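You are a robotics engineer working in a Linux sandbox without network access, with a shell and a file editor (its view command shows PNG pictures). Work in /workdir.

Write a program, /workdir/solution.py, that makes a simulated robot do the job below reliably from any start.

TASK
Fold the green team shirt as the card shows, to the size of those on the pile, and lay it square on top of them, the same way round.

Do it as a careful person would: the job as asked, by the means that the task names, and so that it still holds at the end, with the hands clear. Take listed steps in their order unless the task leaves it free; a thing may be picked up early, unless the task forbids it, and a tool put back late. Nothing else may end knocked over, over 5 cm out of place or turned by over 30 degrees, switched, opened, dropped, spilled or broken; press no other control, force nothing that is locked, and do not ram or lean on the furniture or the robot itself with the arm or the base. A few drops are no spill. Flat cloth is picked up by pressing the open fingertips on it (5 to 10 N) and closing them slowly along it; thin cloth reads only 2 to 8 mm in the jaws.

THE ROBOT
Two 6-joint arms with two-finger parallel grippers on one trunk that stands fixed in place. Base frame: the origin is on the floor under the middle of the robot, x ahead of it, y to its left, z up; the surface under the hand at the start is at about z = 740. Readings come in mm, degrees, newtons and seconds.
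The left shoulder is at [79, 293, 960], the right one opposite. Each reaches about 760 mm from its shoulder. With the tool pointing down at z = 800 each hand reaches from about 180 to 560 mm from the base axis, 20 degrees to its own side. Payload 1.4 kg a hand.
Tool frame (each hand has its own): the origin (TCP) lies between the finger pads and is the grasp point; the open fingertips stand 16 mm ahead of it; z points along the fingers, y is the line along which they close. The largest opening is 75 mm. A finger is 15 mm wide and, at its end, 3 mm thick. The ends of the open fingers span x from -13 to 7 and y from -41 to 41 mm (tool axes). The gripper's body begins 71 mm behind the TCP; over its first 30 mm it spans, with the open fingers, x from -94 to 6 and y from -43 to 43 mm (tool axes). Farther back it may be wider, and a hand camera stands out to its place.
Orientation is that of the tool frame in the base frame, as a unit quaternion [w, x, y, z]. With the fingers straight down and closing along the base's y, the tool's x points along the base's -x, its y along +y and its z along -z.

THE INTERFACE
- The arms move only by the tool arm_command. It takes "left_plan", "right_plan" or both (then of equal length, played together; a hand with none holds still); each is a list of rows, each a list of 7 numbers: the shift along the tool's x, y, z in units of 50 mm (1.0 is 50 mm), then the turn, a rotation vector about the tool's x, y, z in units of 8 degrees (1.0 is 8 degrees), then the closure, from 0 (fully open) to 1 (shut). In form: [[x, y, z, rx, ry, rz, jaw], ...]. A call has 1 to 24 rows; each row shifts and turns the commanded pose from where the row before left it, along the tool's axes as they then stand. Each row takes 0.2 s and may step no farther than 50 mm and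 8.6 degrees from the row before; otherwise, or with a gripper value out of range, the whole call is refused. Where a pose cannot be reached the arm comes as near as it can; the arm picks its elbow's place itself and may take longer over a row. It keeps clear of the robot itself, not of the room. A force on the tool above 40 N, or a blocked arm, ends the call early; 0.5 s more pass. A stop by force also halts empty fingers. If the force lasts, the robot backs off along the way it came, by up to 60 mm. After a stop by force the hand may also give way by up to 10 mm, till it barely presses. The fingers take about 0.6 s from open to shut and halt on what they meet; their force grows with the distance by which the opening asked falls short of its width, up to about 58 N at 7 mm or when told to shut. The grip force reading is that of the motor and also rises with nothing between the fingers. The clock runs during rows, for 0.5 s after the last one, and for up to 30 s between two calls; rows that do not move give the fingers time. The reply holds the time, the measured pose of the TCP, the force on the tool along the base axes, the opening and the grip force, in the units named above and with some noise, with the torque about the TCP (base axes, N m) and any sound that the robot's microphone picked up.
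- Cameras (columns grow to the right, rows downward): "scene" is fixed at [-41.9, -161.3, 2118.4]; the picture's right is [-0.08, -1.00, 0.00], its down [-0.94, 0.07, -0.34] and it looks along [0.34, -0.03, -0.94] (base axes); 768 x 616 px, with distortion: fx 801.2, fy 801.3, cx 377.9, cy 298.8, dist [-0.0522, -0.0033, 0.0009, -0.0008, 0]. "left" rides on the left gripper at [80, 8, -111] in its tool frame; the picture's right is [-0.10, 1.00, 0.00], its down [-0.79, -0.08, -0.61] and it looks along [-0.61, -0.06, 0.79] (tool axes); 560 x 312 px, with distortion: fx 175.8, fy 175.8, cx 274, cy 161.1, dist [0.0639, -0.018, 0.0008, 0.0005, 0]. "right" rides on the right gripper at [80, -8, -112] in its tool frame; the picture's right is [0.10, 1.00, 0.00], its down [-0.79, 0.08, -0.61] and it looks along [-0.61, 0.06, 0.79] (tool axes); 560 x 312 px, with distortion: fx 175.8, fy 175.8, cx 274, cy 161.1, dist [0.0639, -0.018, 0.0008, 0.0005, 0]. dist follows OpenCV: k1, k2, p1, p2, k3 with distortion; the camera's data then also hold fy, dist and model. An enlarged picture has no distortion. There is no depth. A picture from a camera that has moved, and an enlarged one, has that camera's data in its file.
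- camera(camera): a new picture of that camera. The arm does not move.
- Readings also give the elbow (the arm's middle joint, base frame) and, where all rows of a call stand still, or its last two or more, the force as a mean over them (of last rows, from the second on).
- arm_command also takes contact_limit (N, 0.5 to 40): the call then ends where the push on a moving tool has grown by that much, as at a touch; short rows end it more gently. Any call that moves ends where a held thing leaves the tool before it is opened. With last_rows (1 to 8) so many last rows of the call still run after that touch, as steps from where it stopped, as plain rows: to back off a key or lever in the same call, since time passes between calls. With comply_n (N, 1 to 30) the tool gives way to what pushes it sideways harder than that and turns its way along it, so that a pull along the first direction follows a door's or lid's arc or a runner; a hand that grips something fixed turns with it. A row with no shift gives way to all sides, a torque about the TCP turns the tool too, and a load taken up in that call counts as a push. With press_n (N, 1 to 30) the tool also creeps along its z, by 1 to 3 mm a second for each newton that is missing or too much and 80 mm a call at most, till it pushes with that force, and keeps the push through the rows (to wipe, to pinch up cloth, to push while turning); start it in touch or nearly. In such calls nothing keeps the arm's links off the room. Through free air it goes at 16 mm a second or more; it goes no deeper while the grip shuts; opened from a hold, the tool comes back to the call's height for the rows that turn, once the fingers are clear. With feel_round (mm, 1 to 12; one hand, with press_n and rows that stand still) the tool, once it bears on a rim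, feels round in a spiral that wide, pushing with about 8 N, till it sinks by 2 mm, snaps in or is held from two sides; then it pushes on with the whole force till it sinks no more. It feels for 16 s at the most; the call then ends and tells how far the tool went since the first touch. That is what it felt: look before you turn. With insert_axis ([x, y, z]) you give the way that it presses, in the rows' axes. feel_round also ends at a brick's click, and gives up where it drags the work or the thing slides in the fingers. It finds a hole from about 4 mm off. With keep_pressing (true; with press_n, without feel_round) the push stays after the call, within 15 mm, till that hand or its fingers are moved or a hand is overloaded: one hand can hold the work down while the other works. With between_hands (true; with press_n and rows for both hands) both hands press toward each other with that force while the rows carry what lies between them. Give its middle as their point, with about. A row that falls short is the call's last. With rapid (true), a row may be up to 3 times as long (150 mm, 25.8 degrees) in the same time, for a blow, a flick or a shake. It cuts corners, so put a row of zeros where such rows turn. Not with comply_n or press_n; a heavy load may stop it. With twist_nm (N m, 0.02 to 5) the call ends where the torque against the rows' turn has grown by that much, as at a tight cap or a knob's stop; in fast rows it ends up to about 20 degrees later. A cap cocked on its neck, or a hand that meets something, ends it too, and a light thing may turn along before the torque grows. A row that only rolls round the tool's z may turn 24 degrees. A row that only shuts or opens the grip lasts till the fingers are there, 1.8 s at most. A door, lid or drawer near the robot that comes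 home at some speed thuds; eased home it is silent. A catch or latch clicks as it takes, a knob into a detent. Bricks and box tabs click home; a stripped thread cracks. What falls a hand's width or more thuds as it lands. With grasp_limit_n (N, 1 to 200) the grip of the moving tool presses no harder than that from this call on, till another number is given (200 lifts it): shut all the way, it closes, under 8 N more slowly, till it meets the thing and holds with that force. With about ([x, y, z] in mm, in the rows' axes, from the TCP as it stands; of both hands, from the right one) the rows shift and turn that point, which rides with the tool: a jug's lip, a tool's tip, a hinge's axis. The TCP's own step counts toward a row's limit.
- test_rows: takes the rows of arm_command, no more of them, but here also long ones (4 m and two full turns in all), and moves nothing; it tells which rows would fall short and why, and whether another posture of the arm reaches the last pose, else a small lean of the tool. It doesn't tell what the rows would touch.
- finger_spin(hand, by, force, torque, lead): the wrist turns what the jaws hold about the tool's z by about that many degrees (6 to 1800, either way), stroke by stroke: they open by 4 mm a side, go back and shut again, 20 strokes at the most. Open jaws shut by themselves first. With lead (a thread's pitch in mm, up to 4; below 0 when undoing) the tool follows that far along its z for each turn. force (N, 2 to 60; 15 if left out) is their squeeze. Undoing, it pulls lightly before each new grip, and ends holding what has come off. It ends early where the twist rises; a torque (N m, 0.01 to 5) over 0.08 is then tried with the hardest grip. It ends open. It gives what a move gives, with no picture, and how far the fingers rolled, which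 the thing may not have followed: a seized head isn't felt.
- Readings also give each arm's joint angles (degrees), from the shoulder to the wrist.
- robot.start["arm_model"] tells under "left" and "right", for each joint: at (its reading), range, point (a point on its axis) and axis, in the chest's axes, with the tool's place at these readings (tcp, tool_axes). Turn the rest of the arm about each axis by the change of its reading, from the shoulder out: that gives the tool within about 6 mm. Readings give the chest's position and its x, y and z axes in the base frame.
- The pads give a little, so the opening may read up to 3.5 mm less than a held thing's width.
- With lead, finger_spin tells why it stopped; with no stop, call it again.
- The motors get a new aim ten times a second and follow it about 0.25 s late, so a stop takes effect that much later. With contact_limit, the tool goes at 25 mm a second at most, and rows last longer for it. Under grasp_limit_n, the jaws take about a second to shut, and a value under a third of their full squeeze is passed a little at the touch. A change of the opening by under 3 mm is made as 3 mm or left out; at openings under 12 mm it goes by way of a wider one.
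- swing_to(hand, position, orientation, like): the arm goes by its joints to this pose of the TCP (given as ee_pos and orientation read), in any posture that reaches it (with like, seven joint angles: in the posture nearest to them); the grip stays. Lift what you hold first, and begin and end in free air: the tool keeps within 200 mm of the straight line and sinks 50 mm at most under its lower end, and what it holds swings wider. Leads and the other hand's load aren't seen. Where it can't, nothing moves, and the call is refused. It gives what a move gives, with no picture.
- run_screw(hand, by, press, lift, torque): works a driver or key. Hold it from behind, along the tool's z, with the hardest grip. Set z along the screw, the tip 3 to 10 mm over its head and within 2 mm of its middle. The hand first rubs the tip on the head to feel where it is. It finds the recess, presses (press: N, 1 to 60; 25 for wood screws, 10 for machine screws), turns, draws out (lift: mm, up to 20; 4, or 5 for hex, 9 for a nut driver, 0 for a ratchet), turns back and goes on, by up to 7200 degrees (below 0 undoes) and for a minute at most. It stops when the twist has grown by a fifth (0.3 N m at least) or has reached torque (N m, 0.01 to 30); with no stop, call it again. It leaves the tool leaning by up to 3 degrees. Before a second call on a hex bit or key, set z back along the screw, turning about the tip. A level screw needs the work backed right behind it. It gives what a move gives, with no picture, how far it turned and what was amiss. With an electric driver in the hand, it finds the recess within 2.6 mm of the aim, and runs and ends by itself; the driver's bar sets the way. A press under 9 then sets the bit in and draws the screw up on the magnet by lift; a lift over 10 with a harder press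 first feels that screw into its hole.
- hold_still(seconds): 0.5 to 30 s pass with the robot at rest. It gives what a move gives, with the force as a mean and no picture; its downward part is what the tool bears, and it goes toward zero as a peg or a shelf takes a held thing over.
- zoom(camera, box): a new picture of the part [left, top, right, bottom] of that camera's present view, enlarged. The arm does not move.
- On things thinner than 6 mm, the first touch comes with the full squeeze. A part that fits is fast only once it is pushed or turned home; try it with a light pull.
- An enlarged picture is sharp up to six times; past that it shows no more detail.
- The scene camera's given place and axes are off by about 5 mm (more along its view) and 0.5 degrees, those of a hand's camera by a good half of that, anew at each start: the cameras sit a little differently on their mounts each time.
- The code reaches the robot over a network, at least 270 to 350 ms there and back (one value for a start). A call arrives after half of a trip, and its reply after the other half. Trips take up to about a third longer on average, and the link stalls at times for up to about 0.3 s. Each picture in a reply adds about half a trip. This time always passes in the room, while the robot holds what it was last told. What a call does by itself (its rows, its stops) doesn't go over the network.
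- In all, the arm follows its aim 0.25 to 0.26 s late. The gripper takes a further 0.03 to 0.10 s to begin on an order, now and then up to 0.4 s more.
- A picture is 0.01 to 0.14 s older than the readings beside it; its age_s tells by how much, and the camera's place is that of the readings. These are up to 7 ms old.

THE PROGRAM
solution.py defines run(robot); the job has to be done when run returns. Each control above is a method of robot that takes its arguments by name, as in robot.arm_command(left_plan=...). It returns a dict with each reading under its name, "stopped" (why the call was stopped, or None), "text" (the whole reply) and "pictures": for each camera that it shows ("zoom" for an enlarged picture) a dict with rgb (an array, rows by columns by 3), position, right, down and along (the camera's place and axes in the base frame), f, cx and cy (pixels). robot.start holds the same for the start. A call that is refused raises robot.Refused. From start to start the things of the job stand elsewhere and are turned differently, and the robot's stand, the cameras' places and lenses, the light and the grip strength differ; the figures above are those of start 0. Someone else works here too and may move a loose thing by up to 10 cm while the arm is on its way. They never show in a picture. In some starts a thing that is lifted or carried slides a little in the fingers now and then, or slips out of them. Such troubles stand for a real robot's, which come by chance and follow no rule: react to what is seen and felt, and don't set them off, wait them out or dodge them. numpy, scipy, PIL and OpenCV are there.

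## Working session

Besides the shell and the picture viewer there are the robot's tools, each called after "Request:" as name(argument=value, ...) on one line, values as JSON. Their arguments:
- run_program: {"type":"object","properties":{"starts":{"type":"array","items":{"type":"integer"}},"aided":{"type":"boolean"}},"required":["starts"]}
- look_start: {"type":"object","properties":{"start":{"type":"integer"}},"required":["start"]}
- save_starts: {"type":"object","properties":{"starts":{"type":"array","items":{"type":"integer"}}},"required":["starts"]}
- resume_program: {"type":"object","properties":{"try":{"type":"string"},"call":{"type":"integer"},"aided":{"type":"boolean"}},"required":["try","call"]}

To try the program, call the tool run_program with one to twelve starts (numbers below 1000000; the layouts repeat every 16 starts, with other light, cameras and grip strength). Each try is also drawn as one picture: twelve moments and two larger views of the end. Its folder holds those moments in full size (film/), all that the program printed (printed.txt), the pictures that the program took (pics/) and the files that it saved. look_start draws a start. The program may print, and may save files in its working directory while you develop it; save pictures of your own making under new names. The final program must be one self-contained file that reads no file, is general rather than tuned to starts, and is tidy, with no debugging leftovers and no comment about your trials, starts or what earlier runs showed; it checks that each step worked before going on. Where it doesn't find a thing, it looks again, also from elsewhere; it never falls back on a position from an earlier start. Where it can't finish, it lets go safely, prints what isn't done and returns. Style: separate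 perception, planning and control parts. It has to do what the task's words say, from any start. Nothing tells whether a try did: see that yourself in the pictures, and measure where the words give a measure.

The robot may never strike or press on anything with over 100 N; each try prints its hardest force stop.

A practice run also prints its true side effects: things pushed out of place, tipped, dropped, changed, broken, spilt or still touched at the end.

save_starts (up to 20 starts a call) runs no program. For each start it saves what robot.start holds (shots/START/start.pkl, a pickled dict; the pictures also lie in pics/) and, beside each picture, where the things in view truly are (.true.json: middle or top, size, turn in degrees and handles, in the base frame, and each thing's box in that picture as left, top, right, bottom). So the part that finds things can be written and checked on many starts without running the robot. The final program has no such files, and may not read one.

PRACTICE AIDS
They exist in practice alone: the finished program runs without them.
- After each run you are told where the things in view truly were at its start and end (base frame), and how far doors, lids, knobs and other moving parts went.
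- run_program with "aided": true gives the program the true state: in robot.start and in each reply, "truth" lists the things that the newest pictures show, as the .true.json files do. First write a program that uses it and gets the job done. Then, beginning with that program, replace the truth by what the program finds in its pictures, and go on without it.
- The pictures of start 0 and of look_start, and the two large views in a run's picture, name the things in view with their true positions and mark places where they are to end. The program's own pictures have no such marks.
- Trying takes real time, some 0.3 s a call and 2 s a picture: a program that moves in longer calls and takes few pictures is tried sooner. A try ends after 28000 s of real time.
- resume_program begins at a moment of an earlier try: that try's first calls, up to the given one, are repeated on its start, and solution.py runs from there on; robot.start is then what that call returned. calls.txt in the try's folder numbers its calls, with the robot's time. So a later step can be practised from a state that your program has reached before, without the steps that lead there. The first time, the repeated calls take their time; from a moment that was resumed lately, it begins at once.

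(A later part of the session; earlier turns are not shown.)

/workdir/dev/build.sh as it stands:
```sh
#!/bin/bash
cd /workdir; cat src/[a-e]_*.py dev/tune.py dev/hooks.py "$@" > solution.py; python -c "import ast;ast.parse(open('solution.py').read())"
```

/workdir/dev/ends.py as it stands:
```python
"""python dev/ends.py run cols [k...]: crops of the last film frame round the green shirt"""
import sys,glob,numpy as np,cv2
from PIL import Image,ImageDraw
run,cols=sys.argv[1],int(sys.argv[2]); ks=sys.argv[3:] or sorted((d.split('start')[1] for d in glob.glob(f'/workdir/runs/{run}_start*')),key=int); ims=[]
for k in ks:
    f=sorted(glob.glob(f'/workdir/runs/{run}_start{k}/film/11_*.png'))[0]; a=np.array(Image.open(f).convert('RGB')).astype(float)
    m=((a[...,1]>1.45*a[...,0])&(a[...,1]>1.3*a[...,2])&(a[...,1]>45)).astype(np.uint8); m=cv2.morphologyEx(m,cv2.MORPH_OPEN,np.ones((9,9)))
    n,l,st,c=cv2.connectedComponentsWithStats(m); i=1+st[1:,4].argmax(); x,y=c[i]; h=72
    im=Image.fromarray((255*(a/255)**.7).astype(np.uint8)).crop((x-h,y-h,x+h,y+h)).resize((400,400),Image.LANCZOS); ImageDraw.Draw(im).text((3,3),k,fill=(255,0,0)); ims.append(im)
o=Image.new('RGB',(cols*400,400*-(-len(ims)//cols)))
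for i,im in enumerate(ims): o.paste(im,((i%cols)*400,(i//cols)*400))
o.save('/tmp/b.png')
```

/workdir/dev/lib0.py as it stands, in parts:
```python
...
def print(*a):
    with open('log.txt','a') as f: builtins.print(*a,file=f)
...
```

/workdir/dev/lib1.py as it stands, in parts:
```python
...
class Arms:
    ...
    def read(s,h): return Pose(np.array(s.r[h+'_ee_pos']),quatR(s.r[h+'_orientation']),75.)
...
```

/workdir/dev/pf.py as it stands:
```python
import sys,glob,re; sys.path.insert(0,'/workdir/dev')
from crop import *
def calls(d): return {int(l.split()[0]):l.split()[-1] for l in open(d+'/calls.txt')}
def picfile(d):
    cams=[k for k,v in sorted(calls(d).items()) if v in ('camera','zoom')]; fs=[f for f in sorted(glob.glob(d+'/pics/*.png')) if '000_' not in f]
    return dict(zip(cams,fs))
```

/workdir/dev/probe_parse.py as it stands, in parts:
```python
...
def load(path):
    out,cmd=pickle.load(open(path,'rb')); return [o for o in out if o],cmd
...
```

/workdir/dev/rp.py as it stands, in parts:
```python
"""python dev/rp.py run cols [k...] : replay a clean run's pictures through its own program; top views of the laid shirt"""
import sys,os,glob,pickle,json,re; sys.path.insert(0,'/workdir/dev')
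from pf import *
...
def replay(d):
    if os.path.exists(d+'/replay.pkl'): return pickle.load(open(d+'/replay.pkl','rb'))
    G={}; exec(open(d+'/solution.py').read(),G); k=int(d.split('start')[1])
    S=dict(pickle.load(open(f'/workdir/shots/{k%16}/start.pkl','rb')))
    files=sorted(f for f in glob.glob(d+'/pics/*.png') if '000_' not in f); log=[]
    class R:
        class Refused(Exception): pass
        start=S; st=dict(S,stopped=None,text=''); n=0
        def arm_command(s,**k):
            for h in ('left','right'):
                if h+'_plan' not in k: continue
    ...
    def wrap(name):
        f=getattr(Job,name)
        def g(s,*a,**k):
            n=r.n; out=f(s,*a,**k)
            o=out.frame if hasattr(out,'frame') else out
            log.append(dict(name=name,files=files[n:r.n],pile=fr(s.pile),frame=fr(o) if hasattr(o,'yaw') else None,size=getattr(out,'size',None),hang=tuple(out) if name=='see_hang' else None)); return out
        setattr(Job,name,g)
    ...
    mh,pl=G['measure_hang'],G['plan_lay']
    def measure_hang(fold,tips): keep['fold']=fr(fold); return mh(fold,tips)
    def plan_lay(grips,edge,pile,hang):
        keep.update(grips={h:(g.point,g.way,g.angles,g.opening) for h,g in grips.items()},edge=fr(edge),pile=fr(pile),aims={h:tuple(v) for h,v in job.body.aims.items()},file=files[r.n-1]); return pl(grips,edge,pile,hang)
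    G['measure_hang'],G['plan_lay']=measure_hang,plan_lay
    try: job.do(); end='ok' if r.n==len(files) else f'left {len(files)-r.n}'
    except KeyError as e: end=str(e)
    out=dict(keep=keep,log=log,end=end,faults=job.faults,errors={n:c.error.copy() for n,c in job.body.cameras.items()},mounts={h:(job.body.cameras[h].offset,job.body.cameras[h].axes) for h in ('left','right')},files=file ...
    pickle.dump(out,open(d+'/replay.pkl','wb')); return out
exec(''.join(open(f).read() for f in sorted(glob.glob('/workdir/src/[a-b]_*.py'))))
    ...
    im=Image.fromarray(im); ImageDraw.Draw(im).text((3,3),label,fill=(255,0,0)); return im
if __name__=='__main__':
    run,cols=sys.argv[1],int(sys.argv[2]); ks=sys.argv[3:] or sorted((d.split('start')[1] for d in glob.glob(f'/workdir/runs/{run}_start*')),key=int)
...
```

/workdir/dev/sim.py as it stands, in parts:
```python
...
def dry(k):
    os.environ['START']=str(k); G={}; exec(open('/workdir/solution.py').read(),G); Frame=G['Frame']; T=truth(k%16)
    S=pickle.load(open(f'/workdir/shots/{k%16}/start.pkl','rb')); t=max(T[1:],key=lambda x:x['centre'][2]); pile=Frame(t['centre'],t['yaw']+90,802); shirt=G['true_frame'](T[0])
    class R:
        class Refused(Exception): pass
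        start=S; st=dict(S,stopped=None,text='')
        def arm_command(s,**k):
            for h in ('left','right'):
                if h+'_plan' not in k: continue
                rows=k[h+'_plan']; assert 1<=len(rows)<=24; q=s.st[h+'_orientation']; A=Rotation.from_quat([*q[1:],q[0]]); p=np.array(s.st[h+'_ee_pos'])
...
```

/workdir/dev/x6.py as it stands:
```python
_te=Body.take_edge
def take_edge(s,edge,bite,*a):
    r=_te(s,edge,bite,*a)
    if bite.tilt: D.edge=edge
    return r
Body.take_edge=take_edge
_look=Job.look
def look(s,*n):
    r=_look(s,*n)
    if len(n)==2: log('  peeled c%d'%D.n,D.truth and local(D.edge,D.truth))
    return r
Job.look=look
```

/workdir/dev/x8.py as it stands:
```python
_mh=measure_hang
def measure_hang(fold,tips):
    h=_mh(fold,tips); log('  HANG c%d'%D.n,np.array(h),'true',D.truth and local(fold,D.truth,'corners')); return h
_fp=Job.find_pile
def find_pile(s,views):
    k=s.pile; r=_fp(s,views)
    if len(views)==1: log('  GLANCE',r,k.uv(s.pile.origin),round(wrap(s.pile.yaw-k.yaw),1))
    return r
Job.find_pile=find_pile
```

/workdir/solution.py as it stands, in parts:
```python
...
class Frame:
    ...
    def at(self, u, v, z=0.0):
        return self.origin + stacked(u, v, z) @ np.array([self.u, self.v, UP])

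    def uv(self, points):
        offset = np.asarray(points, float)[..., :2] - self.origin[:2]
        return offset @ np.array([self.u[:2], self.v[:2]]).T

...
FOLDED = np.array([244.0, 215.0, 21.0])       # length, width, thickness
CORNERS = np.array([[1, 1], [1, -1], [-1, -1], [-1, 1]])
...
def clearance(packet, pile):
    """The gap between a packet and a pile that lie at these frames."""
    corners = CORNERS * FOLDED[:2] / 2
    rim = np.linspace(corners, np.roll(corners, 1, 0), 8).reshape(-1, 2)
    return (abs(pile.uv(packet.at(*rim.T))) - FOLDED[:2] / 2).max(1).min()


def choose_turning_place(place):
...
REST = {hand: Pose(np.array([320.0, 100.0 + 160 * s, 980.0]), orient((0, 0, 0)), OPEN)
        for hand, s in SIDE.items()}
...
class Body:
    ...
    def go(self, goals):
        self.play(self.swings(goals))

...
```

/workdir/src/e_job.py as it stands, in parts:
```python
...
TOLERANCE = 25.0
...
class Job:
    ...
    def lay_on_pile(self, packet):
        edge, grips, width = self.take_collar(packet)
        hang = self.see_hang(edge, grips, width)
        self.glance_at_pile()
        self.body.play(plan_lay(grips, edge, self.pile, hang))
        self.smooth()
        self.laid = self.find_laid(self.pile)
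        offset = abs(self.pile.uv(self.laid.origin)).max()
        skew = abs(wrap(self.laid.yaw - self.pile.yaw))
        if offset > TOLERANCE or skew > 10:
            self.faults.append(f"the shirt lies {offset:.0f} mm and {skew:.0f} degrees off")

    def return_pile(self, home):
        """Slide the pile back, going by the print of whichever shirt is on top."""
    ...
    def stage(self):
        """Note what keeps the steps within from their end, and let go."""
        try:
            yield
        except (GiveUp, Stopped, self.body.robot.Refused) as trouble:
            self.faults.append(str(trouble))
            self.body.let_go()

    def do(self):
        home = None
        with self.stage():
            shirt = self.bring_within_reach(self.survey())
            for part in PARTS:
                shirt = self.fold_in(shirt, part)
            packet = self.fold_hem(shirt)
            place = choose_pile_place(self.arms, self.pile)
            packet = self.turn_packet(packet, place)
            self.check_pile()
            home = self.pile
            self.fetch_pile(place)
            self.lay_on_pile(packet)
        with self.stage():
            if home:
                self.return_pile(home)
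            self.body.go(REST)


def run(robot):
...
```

```bash
cd /workdir; cp old/solution039.py solution.py; for k in 455 437 431 450; do echo == $k; grep -E "STAGE|HANG|print at" runs/040_start$k/log.txt; done; echo; grep -A45 "HANG" runs/040_start455/log.txt | cut -c1-210; ls runs/040_start455/pics | grep png | tail -18
```

```text
== 455
  HANG c131 [1.7 1.4 2. ] true [[16,-107,25],[136,-89,51],[139,102,54],[8,106,10],[107,-1,78]] top 125
  STAGE carried c135 [[-110,-109,5],[49,-101,23],[60,95,10],[-107,108,14],[29,-4,22]] top 61 own [[33,31,21],[31,-41,27],[3,25,10],[3,-48,9],[29,-4,22]] top 61 mid [-13.  -0.] tips (55.0, 80.0, 24, 7.9) (48.0, -79.0, 20, 7.4)
  STAGE opened c139 [[-111,-105,7],[74,-92,21],[83,95,20],[-100,113,11],[43,-4,25]] top 49 own [[52,27,24],[55,-34,28],[7,27,11],[5,-47,10],[43,-4,25]] top 49 mid [-7.  2.] tips (74.0, 81.0, 27, 29.9) (70.0, -78.0, 22, 30.5)
  STAGE swept c143 [[-111,-104,7],[111,-93,7],[127,87,1],[-99,113,12],[89,2,34]] top 54 own [[120,23,11],[110,-30,15],[9,27,11],[6,-46,11],[89,2,34]] top 54 mid [-2.  2.] tips (130.0, 84.0, 28, 29.9) (128.0, -81.0, 23, 30.5)
  STAGE risen c147 [[-111,-104,7],[111,-93,7],[124,91,6],[-99,113,12],[115,-2,14]] top 34 own [[120,22,10],[112,-29,11],[9,27,11],[5,-47,11],[115,-2,14]] top 34 mid [-2.  2.] tips (100.0, 88.0, 73, 29.9) (103.0, -80.0, 74, 30.5)
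  STAGE smoothed c155 [[-112,-102,9],[111,-93,6],[124,91,6],[-100,113,11],[114,-1,14]] top 32 own [[120,22,10],[112,-29,10],[9,26,11],[5,-47,11],[114,-1,14]] top 32 mid [-2.  2.] tips (-210.0, 635.0, 158, 74.9) (129.0, 54.0, 97, 0.0)
    print at [8.7 2.1] -1.3 true [[-110,-101,10],[113,-94,7],[127,91,7],[-98,113,12],[116,-2,15]] top 33 [[122,21,11],[113,-29,11],[11,26,12],[7,-47,12],[116,-2,15]] top 33 {2: (355, -188, 792, -13), 1: (356, -204, 771, -12), 0: (362, -198, 750, -14)}
== 437
  HANG c131 [ 2.5 -7.1  5.9] true [[-3,96,9],[12,-97,15],[147,-82,60],[111,115,46],[98,14,81]] top 120
  STAGE carried c135 [[-104,-102,14],[67,-84,11],[48,106,18],[-119,101,10],[27,13,20]] top 59 own [[22,47,43],[40,-38,34],[9,47,14],[-5,-45,8],[27,13,20]] top 59 mid [-16.   2.] tips (49.0, 86.0, 22, 7.6) (60.0, -71.0, 21, 8.2)
  STAGE opened c139 [[-104,-102,12],[91,-77,25],[65,106,28],[-119,101,10],[41,10,25]] top 48 own [[58,39,37],[77,-21,29],[9,47,14],[-4,-45,8],[41,10,25]] top 48 mid [-12.   3.] tips (65.0, 86.0, 24, 29.7) (82.0, -71.0, 23, 30.4)
  STAGE swept c143 [[-103,-103,12],[118,-81,7],[100,104,15],[-119,101,11],[99,14,26]] top 47 own [[99,44,15],[111,-23,14],[9,48,14],[-4,-45,8],[99,14,26]] top 47 mid [-9.  3.] tips (128.0, 89.0, 25, 29.7) (130.0, -73.0, 23, 30.4)
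  STAGE risen c147 [[-103,-103,12],[119,-81,8],[100,104,15],[-119,101,11],[105,14,18]] top 35 own [[100,44,14],[111,-22,12],[9,48,14],[-4,-45,8],[105,14,18]] top 35 mid [-9.  3.] tips (100.0, 91.0, 71, 29.7) (103.0, -75.0, 71, 30.4)
  STAGE smoothed c155 [[-104,-101,13],[119,-81,8],[100,104,15],[-119,101,12],[105,14,18]] top 34 own [[99,44,14],[112,-22,10],[9,48,14],[-4,-45,8],[105,14,18]] top 34 mid [-9.  4.] tips (-188.0, 645.0, 158, 74.6) (141.0, 56.0, 96, 0.0)
    print at [1.9 1.5] 7.0 true [[-102,-98,14],[122,-81,9],[106,104,16],[-114,104,13],[109,14,19]] top 35 [[104,44,15],[116,-22,11],[14,49,15],[0,-44,9],[109,14,19]] top 35 {2: (354, -194, 792, -10), 1: (355, -209, 771, -9), 0: (362, -205, 750, -12)}
== 431
  HANG c135 [-21.7  -8.   -3.7] true [[18,103,6],[22,-99,18],[119,-107,58],[104,105,51],[81,-10,86]] top 132
  STAGE carried c139 [[-116,97,17],[-91,-104,31],[51,-103,16],[30,104,29],[18,-6,24]] top 70 own [[16,31,27],[31,-55,33],[12,37,8],[4,-34,12],[18,-6,24]] top 70 mid [-13.  -2.] tips (21.0, 80.0, 23, 9.2) (36.0, -83.0, 22, 7.8)
  STAGE opened c143 [[-114,99,16],[-92,-103,31],[81,-90,22],[49,105,34],[30,-5,28]] top 56 own [[29,32,27],[45,-48,33],[15,38,10],[4,-33,13],[30,-5,28]] top 56 mid [-8. -1.] tips (40.0, 84.0, 24, 30.1) (56.0, -84.0, 23, 30.1)
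  STAGE swept c147 [[-113,99,17],[-92,-103,30],[120,-100,13],[119,92,19],[101,-2,12]] top 41 own [[118,40,17],[128,-29,12],[17,38,10],[5,-34,13],[101,-2,12]] top 41 mid [-0. -1.] tips (129.0, 85.0, 25, 30.1) (131.0, -87.0, 26, 30.1)
  STAGE risen c151 [[-113,99,17],[-92,-103,30],[120,-100,13],[119,91,19],[101,-2,12]] top 41 own [[118,40,17],[128,-29,12],[17,38,10],[5,-34,13],[101,-2,12]] top 41 mid [-0. -1.] tips (100.0, 84.0, 69, 30.1) (103.0, -86.0, 73, 30.1)
  STAGE smoothed c159 [[-113,99,17],[-93,-100,32],[121,-100,12],[119,91,19],[101,-2,12]] top 42 own [[118,40,17],[128,-29,12],[17,39,10],[4,-34,13],[101,-2,12]] top 42 mid [-1. -0.] tips (-6.0, 673.0, 159, 75.0) (140.0, 56.0, 100, 0.0)
    print at [-6.1 -4.8] 6.7 true [[-122,98,18],[-104,-101,33],[110,-102,13],[110,89,20],[91,-5,13]] top 43 [[109,38,18],[117,-31,13],[7,37,11],[-7,-35,14],[91,-5,13]] top 43 {2: (374, -190, 792, 6), 1: (381, -192, 771, 7), 0: (386, -189, 750, 4)}
== 450
  HANG c141 [-13.9 -10.4   4.5] true [[21,-100,22],[146,-74,34],[92,117,89],[16,102,17],[95,4,76]] top 131
  STAGE carried c145 [[-102,109,1],[-99,-113,20],[57,-96,16],[40,110,30],[25,-2,20]] top 71 own [[19,30,24],[26,-43,29],[8,28,9],[12,-26,6],[25,-2,20]] top 71 mid [-12.  -1.] tips (29.0, 88.0, 25, 7.0) (46.0, -78.0, 21, 7.0)
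  STAGE opened c149 [[-102,109,1],[-100,-113,18],[76,-97,23],[56,111,22],[34,-3,26]] top 56 own [[34,27,25],[49,-34,36],[9,28,11],[12,-26,6],[34,-3,26]] top 56 mid [-7. -1.] tips (48.0, 91.0, 24, 30.4) (70.0, -79.0, 24, 30.2)
  STAGE swept c153 [[-102,109,2],[-101,-113,16],[122,-92,10],[128,73,17],[108,3,17]] top 37 own [[118,28,15],[117,-26,15],[9,28,11],[12,-26,7],[108,3,17]] top 37 mid [-2. -2.] tips (133.0, 94.0, 26, 30.4) (130.0, -81.0, 24, 30.2)
  STAGE risen c157 [[-102,109,2],[-101,-113,16],[122,-92,10],[128,73,17],[108,3,17]] top 37 own [[118,28,15],[117,-26,15],[9,28,11],[12,-26,7],[108,3,17]] top 37 mid [-2. -2.] tips (101.0, 97.0, 67, 30.4) (102.0, -80.0, 70, 30.2)
  STAGE smoothed c165 [[-102,109,1],[-101,-112,17],[122,-92,10],[128,74,17],[107,4,17]] top 36 own [[118,28,14],[117,-26,14],[9,28,11],[11,-27,7],[107,4,17]] top 36 mid [-2. -2.] tips (-19.0, 680.0, 158, 74.8) (140.0, 56.0, 95, 0.0)
    print at [-6.9  4.1] 3.5 true [[-105,114,2],[-108,-107,18],[116,-90,11],[124,76,18],[102,6,18]] top 37 [[113,30,15],[112,-24,15],[4,32,12],[6,-23,8],[102,6,18]] top 37 {2: (406, -196, 792, 8), 1: (413, -198, 771, 9), 0: (417, -193, 750, 6)}

  HANG c131 [1.7 1.4 2. ] true [[16,-107,25],[136,-89,51],[139,102,54],[8,106,10],[107,-1,78]] top 125
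  GLANCE True [-8.  -1.3] -0.4
  c134 t=238.9 rt=1141 left n=40 room=9 at=[ 423. -122.  843.] [-104.   21.   19.] err=[-7.6 -6.1  2.2] F=[0.8, -4.8, 1.1] op=7.9
  c134 t=238.9 rt=1141 right n=40 room=9 at=[ 382. -275.  840.] [ 77.  20. -14.] err=[-8.9  3.1 -1.8] F=[-3.1, 1.0, 1.1] op=7.4
  STAGE carried c135 [[-110,-109,5],[49,-101,23],[60,95,10],[-107,108,14],[29,-4,22]] top 61 own [[33,31,21],[31,-41,27],[3,25,10],[3,-48,9],[29,-4,22]] top 61 mid [-13.  -0.] tips (55.0, 80.0, 24, 7.9) (48.0, 
  c138 t=241.7 rt=1184 left n=3 room=25 at=[ 442. -126.  846.] [-103.   21.   20.] err=[-3.3 -6.1  4.6] F=[-2.3, 1.7, -0.1] op=29.9
  c138 t=241.7 rt=1184 right n=3 room=45 at=[ 403. -279.  842.] [ 77.  20. -16.] err=[-2.4  2.6  0.5] F=[-1.6, 0.2, 0.0] op=30.5
  STAGE opened c139 [[-111,-105,7],[74,-92,21],[83,95,20],[-100,113,11],[43,-4,25]] top 49 own [[52,27,24],[55,-34,28],[7,27,11],[5,-47,10],[43,-4,25]] top 49 mid [-7.  2.] tips (74.0, 81.0, 27, 29.9) (70.0, -7
  c142 t=244.8 rt=1223 left n=4 room=16 at=[ 496. -136.  847.] [-103.   20.   24.] err=[-1.  -4.1  6.1] F=[2.0, -3.0, -0.3] op=29.9
  c142 t=244.8 rt=1223 right n=4 room=42 at=[ 458. -294.  843.] [ 76.  19. -16.] err=[-2.6 -0.   1.2] F=[-6.5, 1.5, -0.1] op=30.5
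  STAGE swept c143 [[-111,-104,7],[111,-93,7],[127,87,1],[-99,113,12],[89,2,34]] top 54 own [[120,23,11],[110,-30,15],[9,27,11],[6,-46,11],[89,2,34]] top 54 mid [-2.  2.] tips (130.0, 84.0, 28, 29.9) (128.0, -8
  c146 t=247.4 rt=1255 left n=2 room=14 at=[ 467. -126.  892.] [-103.   19.   24.] err=[-0.3 -0.5  1. ] F=[6.7, -9.7, 1.2] op=29.9
  c146 t=247.4 rt=1255 right n=2 room=42 at=[ 434. -288.  893.] [ 77.  19. -16.] err=[ 2.5 -0.4  1.8] F=[2.4, 0.1, -1.8] op=30.5
  STAGE risen c147 [[-111,-104,7],[111,-93,7],[124,91,6],[-99,113,12],[115,-2,14]] top 34 own [[120,22,10],[112,-29,11],[9,27,11],[5,-47,11],[115,-2,14]] top 34 mid [-2.  2.] tips (100.0, 88.0, 73, 29.9) (103.0
  c148 t=253.9 rt=1275 right n=24 room=18 at=[ 376. -142.  918.] [-93. -39.   1.] err=[ 1.1 -0.9  1.3] F=[-1.1, -0.6, 0.1] op=0.0
  c148 t=253.9 rt=1275 left n=24 room=21 at=[303. 479. 977.] [20. 10. -0.] err=[ 2.9 -1.1 -2.9] F=[-3.5, -2.0, -2.9] op=72.9
  c149 t=258.3 rt=1281 left n=17 room=26 at=[287. -97. 892.] [-103.   37.   10.] err=[-0.8 -0.8  4.3] F=[-4.5, 5.7, -1.0] op=0.0
  c150 t=261.1 rt=1298 left n=10 room=32 at=[ 269. -163.  828.] [-103.   37.    9.] err=[  9.7 -28.2  33.4] F=[-0.9, 1.7, 5.5] op=0.0
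  c151 t=264.9 rt=1332 right n=15 room=18 at=[ 495. -170.  847.] [-93. -39.   0.] err=[-1.1 -0.3  1.7] F=[-2.6, 1.2, -0.1] op=0.0
  c152 t=267.1 rt=1354 right n=7 room=25 at=[ 495. -170.  917.] [-93. -39.  -0.] err=[-1.4 -0.8 -4.2] F=[0.6, 0.7, -0.9] op=0.0
  c153 t=269.8 rt=1376 left n=9 room=32 at=[289. -97. 889.] [-103.   37.   10.] err=[ 1.1 -1.1  1.9] F=[2.1, -4.1, 0.5] op=0.0
stroke c147-153 cpu 0.1 -> None
  c154 t=274.0 rt=1382 left n=17 room=23 at=[302. 479. 978.] [20. 10. -0.] err=[ 1.8 -1.2 -2.2] F=[-4.4, -2.7, -3.8] op=74.9
  STAGE smoothed c155 [[-112,-102,9],[111,-93,6],[124,91,6],[-100,113,11],[114,-1,14]] top 32 own [[120,22,10],[112,-29,10],[9,26,11],[5,-47,11],[114,-1,14]] top 32 mid [-2.  2.] tips (-210.0, 635.0, 158, 74.9)
  c156 t=280.1 rt=1390 left n=23 room=8 at=[358. -84. 974.] [-103.   18.    0.] err=[ 1.4 -1.6  3.6] F=[5.7, -6.1, 3.4] op=74.9
  c156 t=280.1 rt=1390 right n=23 room=17 at=[ 310. -283.  971.] [76. 18. -0.] err=[0.7 0.1 1. ] F=[5.8, 0.9, 2.5] op=75.0
find_laid c155-159 cpu 0.1 -> x 366, y -189, turned -14.5 z 828
    print at [8.7 2.1] -1.3 true [[-110,-101,10],[113,-94,7],[127,91,7],[-98,113,12],[116,-2,15]] top 33 [[122,21,11],[113,-29,11],[11,26,12],[7,-47,12],[116,-2,15]] top 33 {2: (355, -188, 792, -13), 1: (356, -
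  snap seen c160 own [[120,22,10],[112,-29,10],[9,26,11],[5,-47,11],[114,-1,14]] top 32 corners [[-112,-102,9],[111,-93,6],[124,91,6],[-100,113,11],[114,-1,14]] top 32
  c161 t=285.7 rt=1400 left n=14 room=9 at=[320. 258. 981.] [-0. -0. -1.] err=[ 0.1 -1.5  0.8] F=[4.9, -0.1, 0.8] op=74.9
  c161 t=285.7 rt=1400 right n=14 room=4 at=[319. -59. 983.] [-0.  0.  0.] err=[-0.8  0.7  2.7] F=[5.9, 4.5, 2.0] op=75.0
do c0-161 cpu 7.4 -> None
  snap end c162 own [[120,22,10],[112,-29,10],[9,26,11],[5,-47,11],[114,-1,14]] top 32 corners [[-112,-102,9],[111,-93,6],[124,91,6],[-100,113,11],[114,-1,14]] top 32
154_right.png
155_scene.png
158_scene.png
159_left.png
160_right.png
162_scene.png
163_left.png
164_right.png
166_scene.png
167_left.png
168_right.png
170_scene.png
179_scene.png
181_left.png
182_right.png
183_scene.png
184_zoom.png
186_zoom.png
```

```bash
cd /workdir; python - <<'EOF'
p='src/e_job.py'; s=open(p).read()
s=s.replace('''        offset = abs(self.pile.uv(self.laid.origin)).max()
        skew = abs(wrap(self.laid.yaw - self.pile.yaw))
        if offset > TOLERANCE or skew > 10:
            self.faults.append(f"the shirt lies {offset:.0f} mm and {skew:.0f} degrees off")
''','''        corners = CORNERS * FOLDED[:2] / 2
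        offset = abs(self.pile.uv(self.laid.at(*corners.T)) - corners).max()
        if offset > TOLERANCE:
            self.faults.append(f"a corner of the shirt lies about {offset:.0f} mm off the pile's")
''')
s=s.replace('''                self.return_pile(home)
            self.body.go(REST)
''','''                self.return_pile(home)
        with self.stage():
            self.body.go(REST)
''')
open(p,'w').write(s)
EOF
dev/build.sh dev/x6.py dev/x8.py; OMP_NUM_THREADS=1 timeout 500 python dev/sim.py 2 9 2>&1 | tail -3; grep -E "====|!!|Error" /tmp/dry/log.txt | head
cat src/[a-e]_*.py > solution.py; cp solution.py old/solution041.py; diff old/solution039.py solution.py; awk 'length>100' solution.py
# replay batch 039's pictures through the new file, without the robot
cat > /tmp/w9.py <<'EOF'
import sys; sys.path.insert(0,'/workdir/dev')
src=open('/workdir/dev/rp.py').read().split("if __name__")[0]
src=src.replace("    if os.path.exists(d+'/replay.pkl'): return pickle.load(open(d+'/replay.pkl','rb'))\n","").replace("pickle.dump(out,open(d+'/replay.pkl','wb')); ","").replace("open(d+'/solution.py')","open('/workdir/solution.py')")
exec(src)
D=sorted(glob.glob('/workdir/runs/039_start*'))
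for d,o in zip(D,Pool(4).map(replay,D)): print(d[-3:],o['end'],o['faults'])
EOF
OMP_NUM_THREADS=1 python /tmp/w9.py
```

```text
The shirt lies folded on the pile.
The shirt lies folded on the pile.
==== start 2
==== start 9
530a531,546
> def see_lettering(view, disc):
>     """The yaw that points away from the line of text beside a disc, and that line's contrast."""
>     yaws, reach = np.arange(0, 360, 2.0), np.arange(-54, -9, 2.0)
>     grid = (disc + reach[:, None, None, None] * heading(yaws)[:, None]
>             + np.r_[-56:-19:2, 20:57:2][:, None] * heading(yaws + 90)[:, None])
>     ink = view.from_above(view.pale, grid.reshape(len(reach), -1, 3))
>     ink = ink.reshape(len(reach), len(yaws), 2, -1).mean(-1)
>     bands = np.arange(19)[:, None] + np.arange(len(reach) - 18)
>     ground = np.maximum(ink[bands[:3]].mean(0), ink[bands[-3:]].mean(0))
>     contrast = (ink[bands[7:12]].mean(0) - ground).min(-1)
>     band, way = np.unravel_index(contrast.argmax(), contrast.shape)
>     ink = np.maximum(ink[bands[:, band], way] - ground[band, way] - 0.3 * contrast.max(), 1e-3)
>     right_end, left_end = reach[bands[:, band]] @ ink / ink.sum(0)
>     return yaws[way] + np.degrees((right_end - left_end) / 76), contrast.max()
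> 
> 
550,562c566,568
<         yaws = np.arange(0, 360, 2.0)
<         reach, along = np.arange(-54, -17, 2.0), np.r_[-56:-19:2, 20:57:2]
<         grid = (disc + reach[:, None, None, None] * heading(yaws)[:, None]
<                 + along[:, None] * heading(yaws + 90)[:, None])
<         ink = view.from_above(view.pale, grid.reshape(len(reach), -1, 3))
<         ink = ink.reshape(len(reach), len(yaws), 2, -1).mean(-1) - ground
<         line = (ink[7:12].mean(0) - np.maximum(ink[:3].mean(0), ink[-3:].mean(0))).min(-1)
<         if white < ground + 30 or line.max() < 0.12 * (white - ground):
<             continue
<         ink = np.maximum(ink[:, line.argmax()] - 0.3 * line.max(), 1e-3)
<         right_end, left_end = reach @ ink / ink.sum(0)
<         yaw = yaws[line.argmax()] + np.degrees((right_end - left_end) / 76)
<         found.append((Frame(disc, yaw, height), pixel))
---
>         yaw, contrast = see_lettering(view, disc)
>         if white > ground + 30 and contrast > 0.12 * (white - ground):
>             found.append((Frame(disc, yaw, height), pixel))
1613,1616c1619,1622
<         offset = abs(self.pile.uv(self.laid.origin)).max()
<         skew = abs(wrap(self.laid.yaw - self.pile.yaw))
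<         if offset > TOLERANCE or skew > 10:
<             self.faults.append(f"the shirt lies {offset:.0f} mm and {skew:.0f} degrees off")
---
>         corners = CORNERS * FOLDED[:2] / 2
>         offset = abs(self.pile.uv(self.laid.at(*corners.T)) - corners).max()
>         if offset > TOLERANCE:
>             self.faults.append(f"a corner of the shirt lies about {offset:.0f} mm off the pile's")
1661a1668
>         with self.stage():
443 ok []
445 ok []
446 ok []
447 ok []
449 ok []
450 left 6 []
452 ok []
453 ok []
455 ok ["a corner of the shirt lies about 42 mm off the pile's"]
456 ok []
457 ok []
458 ok []
```

Request:
run_program(starts=[464,466,467,469,470,471,472,473,475,476,478,479])

```text
start 464: the program ran to its end; ended at 291 s after 150 calls; force stops 0; side effects: none; picture: runs/041_start464/film.png
truly, at the start (base frame, mm): green team shirt middle [499.0, 65.0, 742.0], its own corners (two of the hem, then the upper outer ends) [[241.0, -119.0, 742.0], [238.0, 246.0, 743.0], [624.0, 341.0, 743.0], [628.0, -208.0, 743.0]], the middle of its top edge [723.0, 67.0, 742.0], 100% lying open; folded team shirt middle [334.0, -324.0, 792.0], turned -103.0 degrees; folded team shirt middle [335.0, -340.0, 771.0], turned -101.0 degrees; folded team shirt middle [342.0, -333.0, 750.0], turned -104.0 degrees
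truly, at the end (base frame, mm): green team shirt middle [333.0, -315.0, 812.0], its own corners (two of the hem, then the upper outer ends) [[449.0, -316.0, 821.0], [428.0, -375.0, 822.0], [357.0, -296.0, 812.0], [335.0, -344.0, 808.0]], the middle of its top edge [439.0, -339.0, 821.0], 28% lying open; folded team shirt middle [334.0, -323.0, 792.0], turned -101.0 degrees; folded team shirt middle [335.0, -338.0, 771.0], turned -100.0 degrees; folded team shirt middle [342.0, -334.0, 750.0], turned -103.0 degrees
The shirt lies folded on the pile.

start 466: the program ran to its end; ended at 330 s after 160 calls; force stops 0; side effects: none; picture: runs/041_start466/film.png
truly, at the start (base frame, mm): green team shirt middle [453.0, -38.0, 742.0], its own corners (two of the hem, then the upper outer ends) [[177.0, -195.0, 742.0], [212.0, 169.0, 743.0], [606.0, 223.0, 743.0], [553.0, -323.0, 743.0]], the middle of its top edge [676.0, -59.0, 742.0], 100% lying open; folded team shirt middle [411.0, -517.0, 792.0], turned -69.0 degrees; folded team shirt middle [417.0, -522.0, 771.0], turned -68.0 degrees; folded team shirt middle [420.0, -512.0, 750.0], turned -70.0 degrees
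truly, at the end (base frame, mm): green team shirt middle [413.0, -506.0, 813.0], its own corners (two of the hem, then the upper outer ends) [[500.0, -448.0, 811.0], [528.0, -487.0, 813.0], [426.0, -470.0, 814.0], [432.0, -518.0, 807.0]], the middle of its top edge [522.0, -467.0, 810.0], 29% lying open
The shirt lies folded on the pile.

start 467: the program ran to its end; ended at 295 s after 153 calls; force stops 0; side effects: none; picture: runs/041_start467/film.png
truly, at the start (base frame, mm): green team shirt middle [498.0, 71.0, 742.0], its own corners (two of the hem, then the upper outer ends) [[249.0, -126.0, 742.0], [228.0, 238.0, 743.0], [609.0, 352.0, 743.0], [641.0, -196.0, 743.0]], the middle of its top edge [722.0, 84.0, 742.0], 100% lying open; folded team shirt middle [461.0, -420.0, 792.0], turned -102.0 degrees; folded team shirt middle [462.0, -435.0, 771.0], turned -101.0 degrees; folded team shirt middle [469.0, -429.0, 750.0], turned -104.0 degrees
truly, at the end (base frame, mm): green team shirt middle [459.0, -404.0, 812.0], its own corners (two of the hem, then the upper outer ends) [[566.0, -405.0, 821.0], [569.0, -450.0, 814.0], [478.0, -377.0, 814.0], [462.0, -448.0, 813.0]], the middle of its top edge [569.0, -428.0, 818.0], 27% lying open; folded team shirt middle [462.0, -407.0, 792.0], turned -100.0 degrees; folded team shirt middle [463.0, -422.0, 771.0], turned -99.0 degrees; folded team shirt middle [470.0, -418.0, 750.0], turned -102.0 degrees
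The shirt lies folded on the pile.

start 469: the program ran to its end; ended at 300 s after 154 calls; force stops 0; side effects: none; picture: runs/041_start469/film.png
truly, at the start (base frame, mm): green team shirt middle [455.0, 145.0, 742.0], its own corners (two of the hem, then the upper outer ends) [[210.0, -57.0, 742.0], [182.0, 307.0, 743.0], [560.0, 428.0, 743.0], [603.0, -119.0, 743.0]], the middle of its top edge [678.0, 162.0, 742.0], 100% lying open; folded team shirt middle [323.0, -308.0, 792.0], turned -100.0 degrees; folded team shirt middle [324.0, -322.0, 771.0], turned -99.0 degrees; folded team shirt middle [331.0, -318.0, 750.0], turned -102.0 degrees
truly, at the end (base frame, mm): green team shirt middle [325.0, -300.0, 812.0], its own corners (two of the hem, then the upper outer ends) [[443.0, -286.0, 814.0], [439.0, -356.0, 812.0], [356.0, -265.0, 816.0], [323.0, -344.0, 812.0]], the middle of its top edge [435.0, -317.0, 815.0], 28% lying open; folded team shirt middle [329.0, -304.0, 792.0], turned -99.0 degrees; folded team shirt middle [330.0, -317.0, 771.0], turned -98.0 degrees; folded team shirt middle [336.0, -314.0, 750.0], turned -100.0 degrees
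The shirt lies folded on the pile.

start 470: the program ran to its end; ended at 322 s after 160 calls; force stops 0; side effects: none; picture: runs/041_start470/film.png
truly, at the start (base frame, mm): green team shirt middle [483.0, 32.0, 742.0], its own corners (two of the hem, then the upper outer ends) [[206.0, -124.0, 742.0], [243.0, 239.0, 743.0], [637.0, 293.0, 743.0], [582.0, -254.0, 742.0]], the middle of its top edge [706.0, 10.0, 742.0], 100% lying open; folded team shirt middle [406.0, -473.0, 792.0], turned -91.0 degrees; folded team shirt middle [409.0, -480.0, 771.0], turned -90.0 degrees; folded team shirt middle [414.0, -476.0, 750.0], turned -93.0 degrees
truly, at the end (base frame, mm): green team shirt middle [403.0, -466.0, 813.0], its own corners (two of the hem, then the upper outer ends) [[517.0, -446.0, 812.0], [517.0, -487.0, 819.0], [420.0, -434.0, 816.0], [426.0, -489.0, 811.0]], the middle of its top edge [521.0, -466.0, 816.0], 27% lying open
The shirt lies folded on the pile.

start 471: the program ran to its end; ended at 307 s after 154 calls; force stops 0; side effects: none; picture: runs/041_start471/film.png
truly, at the start (base frame, mm): green team shirt middle [459.0, 165.0, 742.0], its own corners (two of the hem, then the upper outer ends) [[170.0, 34.0, 742.0], [237.0, 392.0, 743.0], [634.0, 412.0, 743.0], [533.0, -128.0, 743.0]], the middle of its top edge [679.0, 124.0, 742.0], 100% lying open; folded team shirt middle [320.0, -271.0, 792.0], turned -101.0 degrees; folded team shirt middle [321.0, -286.0, 771.0], turned -100.0 degrees; folded team shirt middle [327.0, -281.0, 750.0], turned -103.0 degrees
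truly, at the end (base frame, mm): green team shirt middle [322.0, -272.0, 813.0], its own corners (two of the hem, then the upper outer ends) [[443.0, -272.0, 813.0], [429.0, -319.0, 815.0], [339.0, -245.0, 814.0], [335.0, -299.0, 810.0]], the middle of its top edge [436.0, -287.0, 814.0], 27% lying open; folded team shirt middle [326.0, -268.0, 792.0], turned -101.0 degrees; folded team shirt middle [327.0, -283.0, 771.0], turned -99.0 degrees; folded team shirt middle [333.0, -279.0, 750.0], turned -102.0 degrees
The shirt lies folded on the pile.

start 472: the program ran to its end; ended at 290 s after 151 calls; force stops 0; side effects: none; picture: runs/041_start472/film.png
truly, at the start (base frame, mm): green team shirt middle [540.0, 71.0, 742.0], its own corners (two of the hem, then the upper outer ends) [[291.0, -126.0, 742.0], [271.0, 238.0, 743.0], [651.0, 352.0, 743.0], [682.0, -196.0, 743.0]], the middle of its top edge [764.0, 83.0, 742.0], 100% lying open; folded team shirt middle [434.0, -356.0, 792.0], turned -112.0 degrees; folded team shirt middle [433.0, -365.0, 771.0], turned -111.0 degrees; folded team shirt middle [441.0, -359.0, 750.0], turned -113.0 degrees
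truly, at the end (base frame, mm): green team shirt middle [420.0, -340.0, 813.0], its own corners (two of the hem, then the upper outer ends) [[538.0, -365.0, 814.0], [493.0, -423.0, 816.0], [434.0, -331.0, 811.0], [427.0, -374.0, 809.0]], the middle of its top edge [523.0, -385.0, 810.0], 29% lying open; folded team shirt middle [432.0, -346.0, 792.0], turned -109.0 degrees; folded team shirt middle [432.0, -356.0, 771.0], turned -108.0 degrees; folded team shirt middle [439.0, -350.0, 750.0], turned -111.0 degrees
The shirt lies folded on the pile.

start 473: the program ran to its end; ended at 301 s after 151 calls; force stops 0; side effects: none; picture: runs/041_start473/film.png
truly, at the start (base frame, mm): green team shirt middle [540.0, 155.0, 742.0], its own corners (two of the hem, then the upper outer ends) [[249.0, 27.0, 742.0], [321.0, 385.0, 743.0], [718.0, 399.0, 743.0], [610.0, -139.0, 743.0]], the middle of its top edge [759.0, 111.0, 742.0], 100% lying open; folded team shirt middle [418.0, -345.0, 792.0], turned -89.0 degrees; folded team shirt middle [424.0, -350.0, 771.0], turned -88.0 degrees; folded team shirt middle [426.0, -346.0, 750.0], turned -91.0 degrees
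truly, at the end (base frame, mm): green team shirt middle [398.0, -337.0, 814.0], its own corners (two of the hem, then the upper outer ends) [[499.0, -311.0, 813.0], [513.0, -358.0, 812.0], [404.0, -325.0, 811.0], [403.0, -361.0, 807.0]], the middle of its top edge [511.0, -340.0, 816.0], 27% lying open; folded team shirt middle [412.0, -335.0, 792.0], turned -88.0 degrees; folded team shirt middle [419.0, -338.0, 771.0], turned -87.0 degrees; folded team shirt middle [422.0, -334.0, 750.0], turned -89.0 degrees
The shirt lies folded on the pile.

start 475: the program ran to its end; ended at 316 s after 161 calls; force stops 0; side effects: none; picture: runs/041_start475/film.png
truly, at the start (base frame, mm): green team shirt middle [460.0, -67.0, 742.0], its own corners (two of the hem, then the upper outer ends) [[199.0, -248.0, 742.0], [201.0, 117.0, 743.0], [588.0, 207.0, 743.0], [585.0, -342.0, 743.0]], the middle of its top edge [684.0, -68.0, 742.0], 100% lying open; folded team shirt middle [393.0, -559.0, 792.0], turned -62.0 degrees; folded team shirt middle [399.0, -564.0, 771.0], turned -61.0 degrees; folded team shirt middle [401.0, -556.0, 750.0], turned -64.0 degrees
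truly, at the end (base frame, mm): green team shirt middle [369.0, -552.0, 813.0], its own corners (two of the hem, then the upper outer ends) [[465.0, -481.0, 816.0], [491.0, -529.0, 815.0], [364.0, -510.0, 816.0], [403.0, -575.0, 812.0]], the middle of its top edge [465.0, -507.0, 812.0], 28% lying open
The shirt lies folded on the pile.

start 476: the program ran to its end; ended at 300 s after 156 calls; force stops 0; side effects: none; picture: runs/041_start476/film.png
truly, at the start (base frame, mm): green team shirt middle [532.0, 19.0, 742.0], its own corners (two of the hem, then the upper outer ends) [[275.0, -167.0, 742.0], [269.0, 197.0, 743.0], [654.0, 296.0, 743.0], [663.0, -253.0, 743.0]], the middle of its top edge [756.0, 23.0, 742.0], 100% lying open; folded team shirt middle [331.0, -337.0, 792.0], turned -92.0 degrees; folded team shirt middle [333.0, -344.0, 771.0], turned -91.0 degrees; folded team shirt middle [339.0, -340.0, 750.0], turned -93.0 degrees
truly, at the end (base frame, mm): green team shirt middle [326.0, -330.0, 814.0], its own corners (two of the hem, then the upper outer ends) [[433.0, -303.0, 821.0], [434.0, -362.0, 812.0], [343.0, -309.0, 814.0], [336.0, -354.0, 810.0]], the middle of its top edge [432.0, -317.0, 819.0], 26% lying open; folded team shirt middle [335.0, -335.0, 792.0], turned -90.0 degrees; folded team shirt middle [339.0, -341.0, 771.0], turned -89.0 degrees; folded team shirt middle [342.0, -338.0, 750.0], turned -92.0 degrees
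Not done: a corner of the shirt lies about 64 mm off the pile's

start 478: the program ran to its end; ended at 290 s after 147 calls; force stops 0; side effects: none; picture: runs/041_start478/film.png
truly, at the start (base frame, mm): green team shirt middle [530.0, 168.0, 742.0], its own corners (two of the hem, then the upper outer ends) [[302.0, -53.0, 742.0], [245.0, 307.0, 743.0], [613.0, 458.0, 743.0], [698.0, -84.0, 743.0]], the middle of its top edge [751.0, 202.0, 742.0], 100% lying open; folded team shirt middle [439.0, -268.0, 792.0], turned -96.0 degrees; folded team shirt middle [441.0, -278.0, 771.0], turned -95.0 degrees; folded team shirt middle [447.0, -275.0, 750.0], turned -97.0 degrees
truly, at the end (base frame, mm): green team shirt middle [434.0, -261.0, 814.0], its own corners (two of the hem, then the upper outer ends) [[534.0, -250.0, 811.0], [538.0, -307.0, 811.0], [452.0, -237.0, 813.0], [427.0, -281.0, 807.0]], the middle of its top edge [545.0, -283.0, 815.0], 28% lying open; folded team shirt middle [430.0, -261.0, 792.0], turned -94.0 degrees; folded team shirt middle [432.0, -270.0, 771.0], turned -93.0 degrees; folded team shirt middle [438.0, -267.0, 750.0], turned -95.0 degrees
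Not done: a corner of the shirt lies about 36 mm off the pile's

start 479: the program ran to its end; ended at 306 s after 162 calls; force stops 0; side effects: none; picture: runs/041_start479/film.png
truly, at the start (base frame, mm): green team shirt middle [461.0, 25.0, 742.0], its own corners (two of the hem, then the upper outer ends) [[203.0, -160.0, 742.0], [199.0, 205.0, 743.0], [585.0, 301.0, 743.0], [591.0, -248.0, 743.0]], the middle of its top edge [685.0, 27.0, 742.0], 100% lying open; folded team shirt middle [361.0, -452.0, 792.0], turned -79.0 degrees; folded team shirt middle [367.0, -453.0, 771.0], turned -78.0 degrees; folded team shirt middle [372.0, -446.0, 750.0], turned -81.0 degrees
truly, at the end (base frame, mm): green team shirt middle [349.0, -448.0, 813.0], its own corners (two of the hem, then the upper outer ends) [[453.0, -374.0, 827.0], [469.0, -439.0, 813.0], [360.0, -416.0, 812.0], [375.0, -475.0, 812.0]], the middle of its top edge [450.0, -417.0, 813.0], 28% lying open; folded team shirt middle [359.0, -443.0, 792.0], turned -77.0 degrees; folded team shirt middle [366.0, -444.0, 771.0], turned -76.0 degrees
The shirt lies folded on the pile.
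```

```bash
cd /workdir; cmp solution.py old/solution041.py && echo same; OMP_NUM_THREADS=1 python dev/rp.py 041 4; python dev/ends.py 041 4
```

```text
same
464 ok [] packet [[231.0, 227.0], [240.0, 227.0], [240.0, 227.0]] hang [[-4.0, -4.0, 4.0]] print [5. 7.] -2 z 23
466 ok [] packet [[234.0, 222.0], [240.0, 224.0], [241.0, 224.0]] hang [[4.0, -4.0, -2.0]] print [10. -6.] 0 z 22
467 ok [] packet [[233.0, 218.0], [239.0, 219.0], [239.0, 220.0]] hang [[-1.0, -1.0, 1.0]] print [4. 2.] 2 z 24
469 ok [] packet [[235.0, 212.0], [243.0, 212.0], [243.0, 212.0]] hang [[-3.0, -3.0, -1.0]] print [2. 4.] 4 z 21
470 ok [] packet [[237.0, 215.0], [241.0, 223.0], [241.0, 221.0]] hang [[-3.0, -1.0, -0.0]] print [ 7. -4.] -1 z 25
471 ok [] packet [[234.0, 210.0], [238.0, 213.0], [240.0, 211.0]] hang [[5.0, 0.0, 1.0]] print [ 6. -6.] 2 z 25
472 ok [] packet [[232.0, 231.0], [241.0, 231.0], [242.0, 231.0]] hang [[-3.0, -5.0, -3.0]] print [-8.  2.] -5 z 23
473 ok [] packet [[241.0, 221.0], [243.0, 218.0], [245.0, 218.0]] hang [[-4.0, 0.0, -3.0]] print [-6. -8.] 2 z 31
475 ok [] packet [[231.0, 211.0], [233.0, 213.0], [233.0, 213.0]] hang [[-14.0, -1.0, 5.0]] print [-12.   5.] -1 z 23
476 ok ["a corner of the shirt lies about 64 mm off the pile's"] packet [[239.0, 218.0], [243.0, 223.0], [244.0, 225.0]] hang [[-10.0, -2.0, 1.0]] print [-6. 13.] 21 z 25
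478 ok ["a corner of the shirt lies about 36 mm off the pile's"] packet [[237.0, 227.0], [245.0, 224.0], [245.0, 225.0]] hang [[3.0, 2.0, -3.0]] print [15. -2.] 10 z 21
479 ok [] packet [[231.0, 205.0], [233.0, 211.0], [233.0, 208.0]] hang [[-16.0, -7.0, 2.0]] print [-12.  -4.] 3 z 28
```

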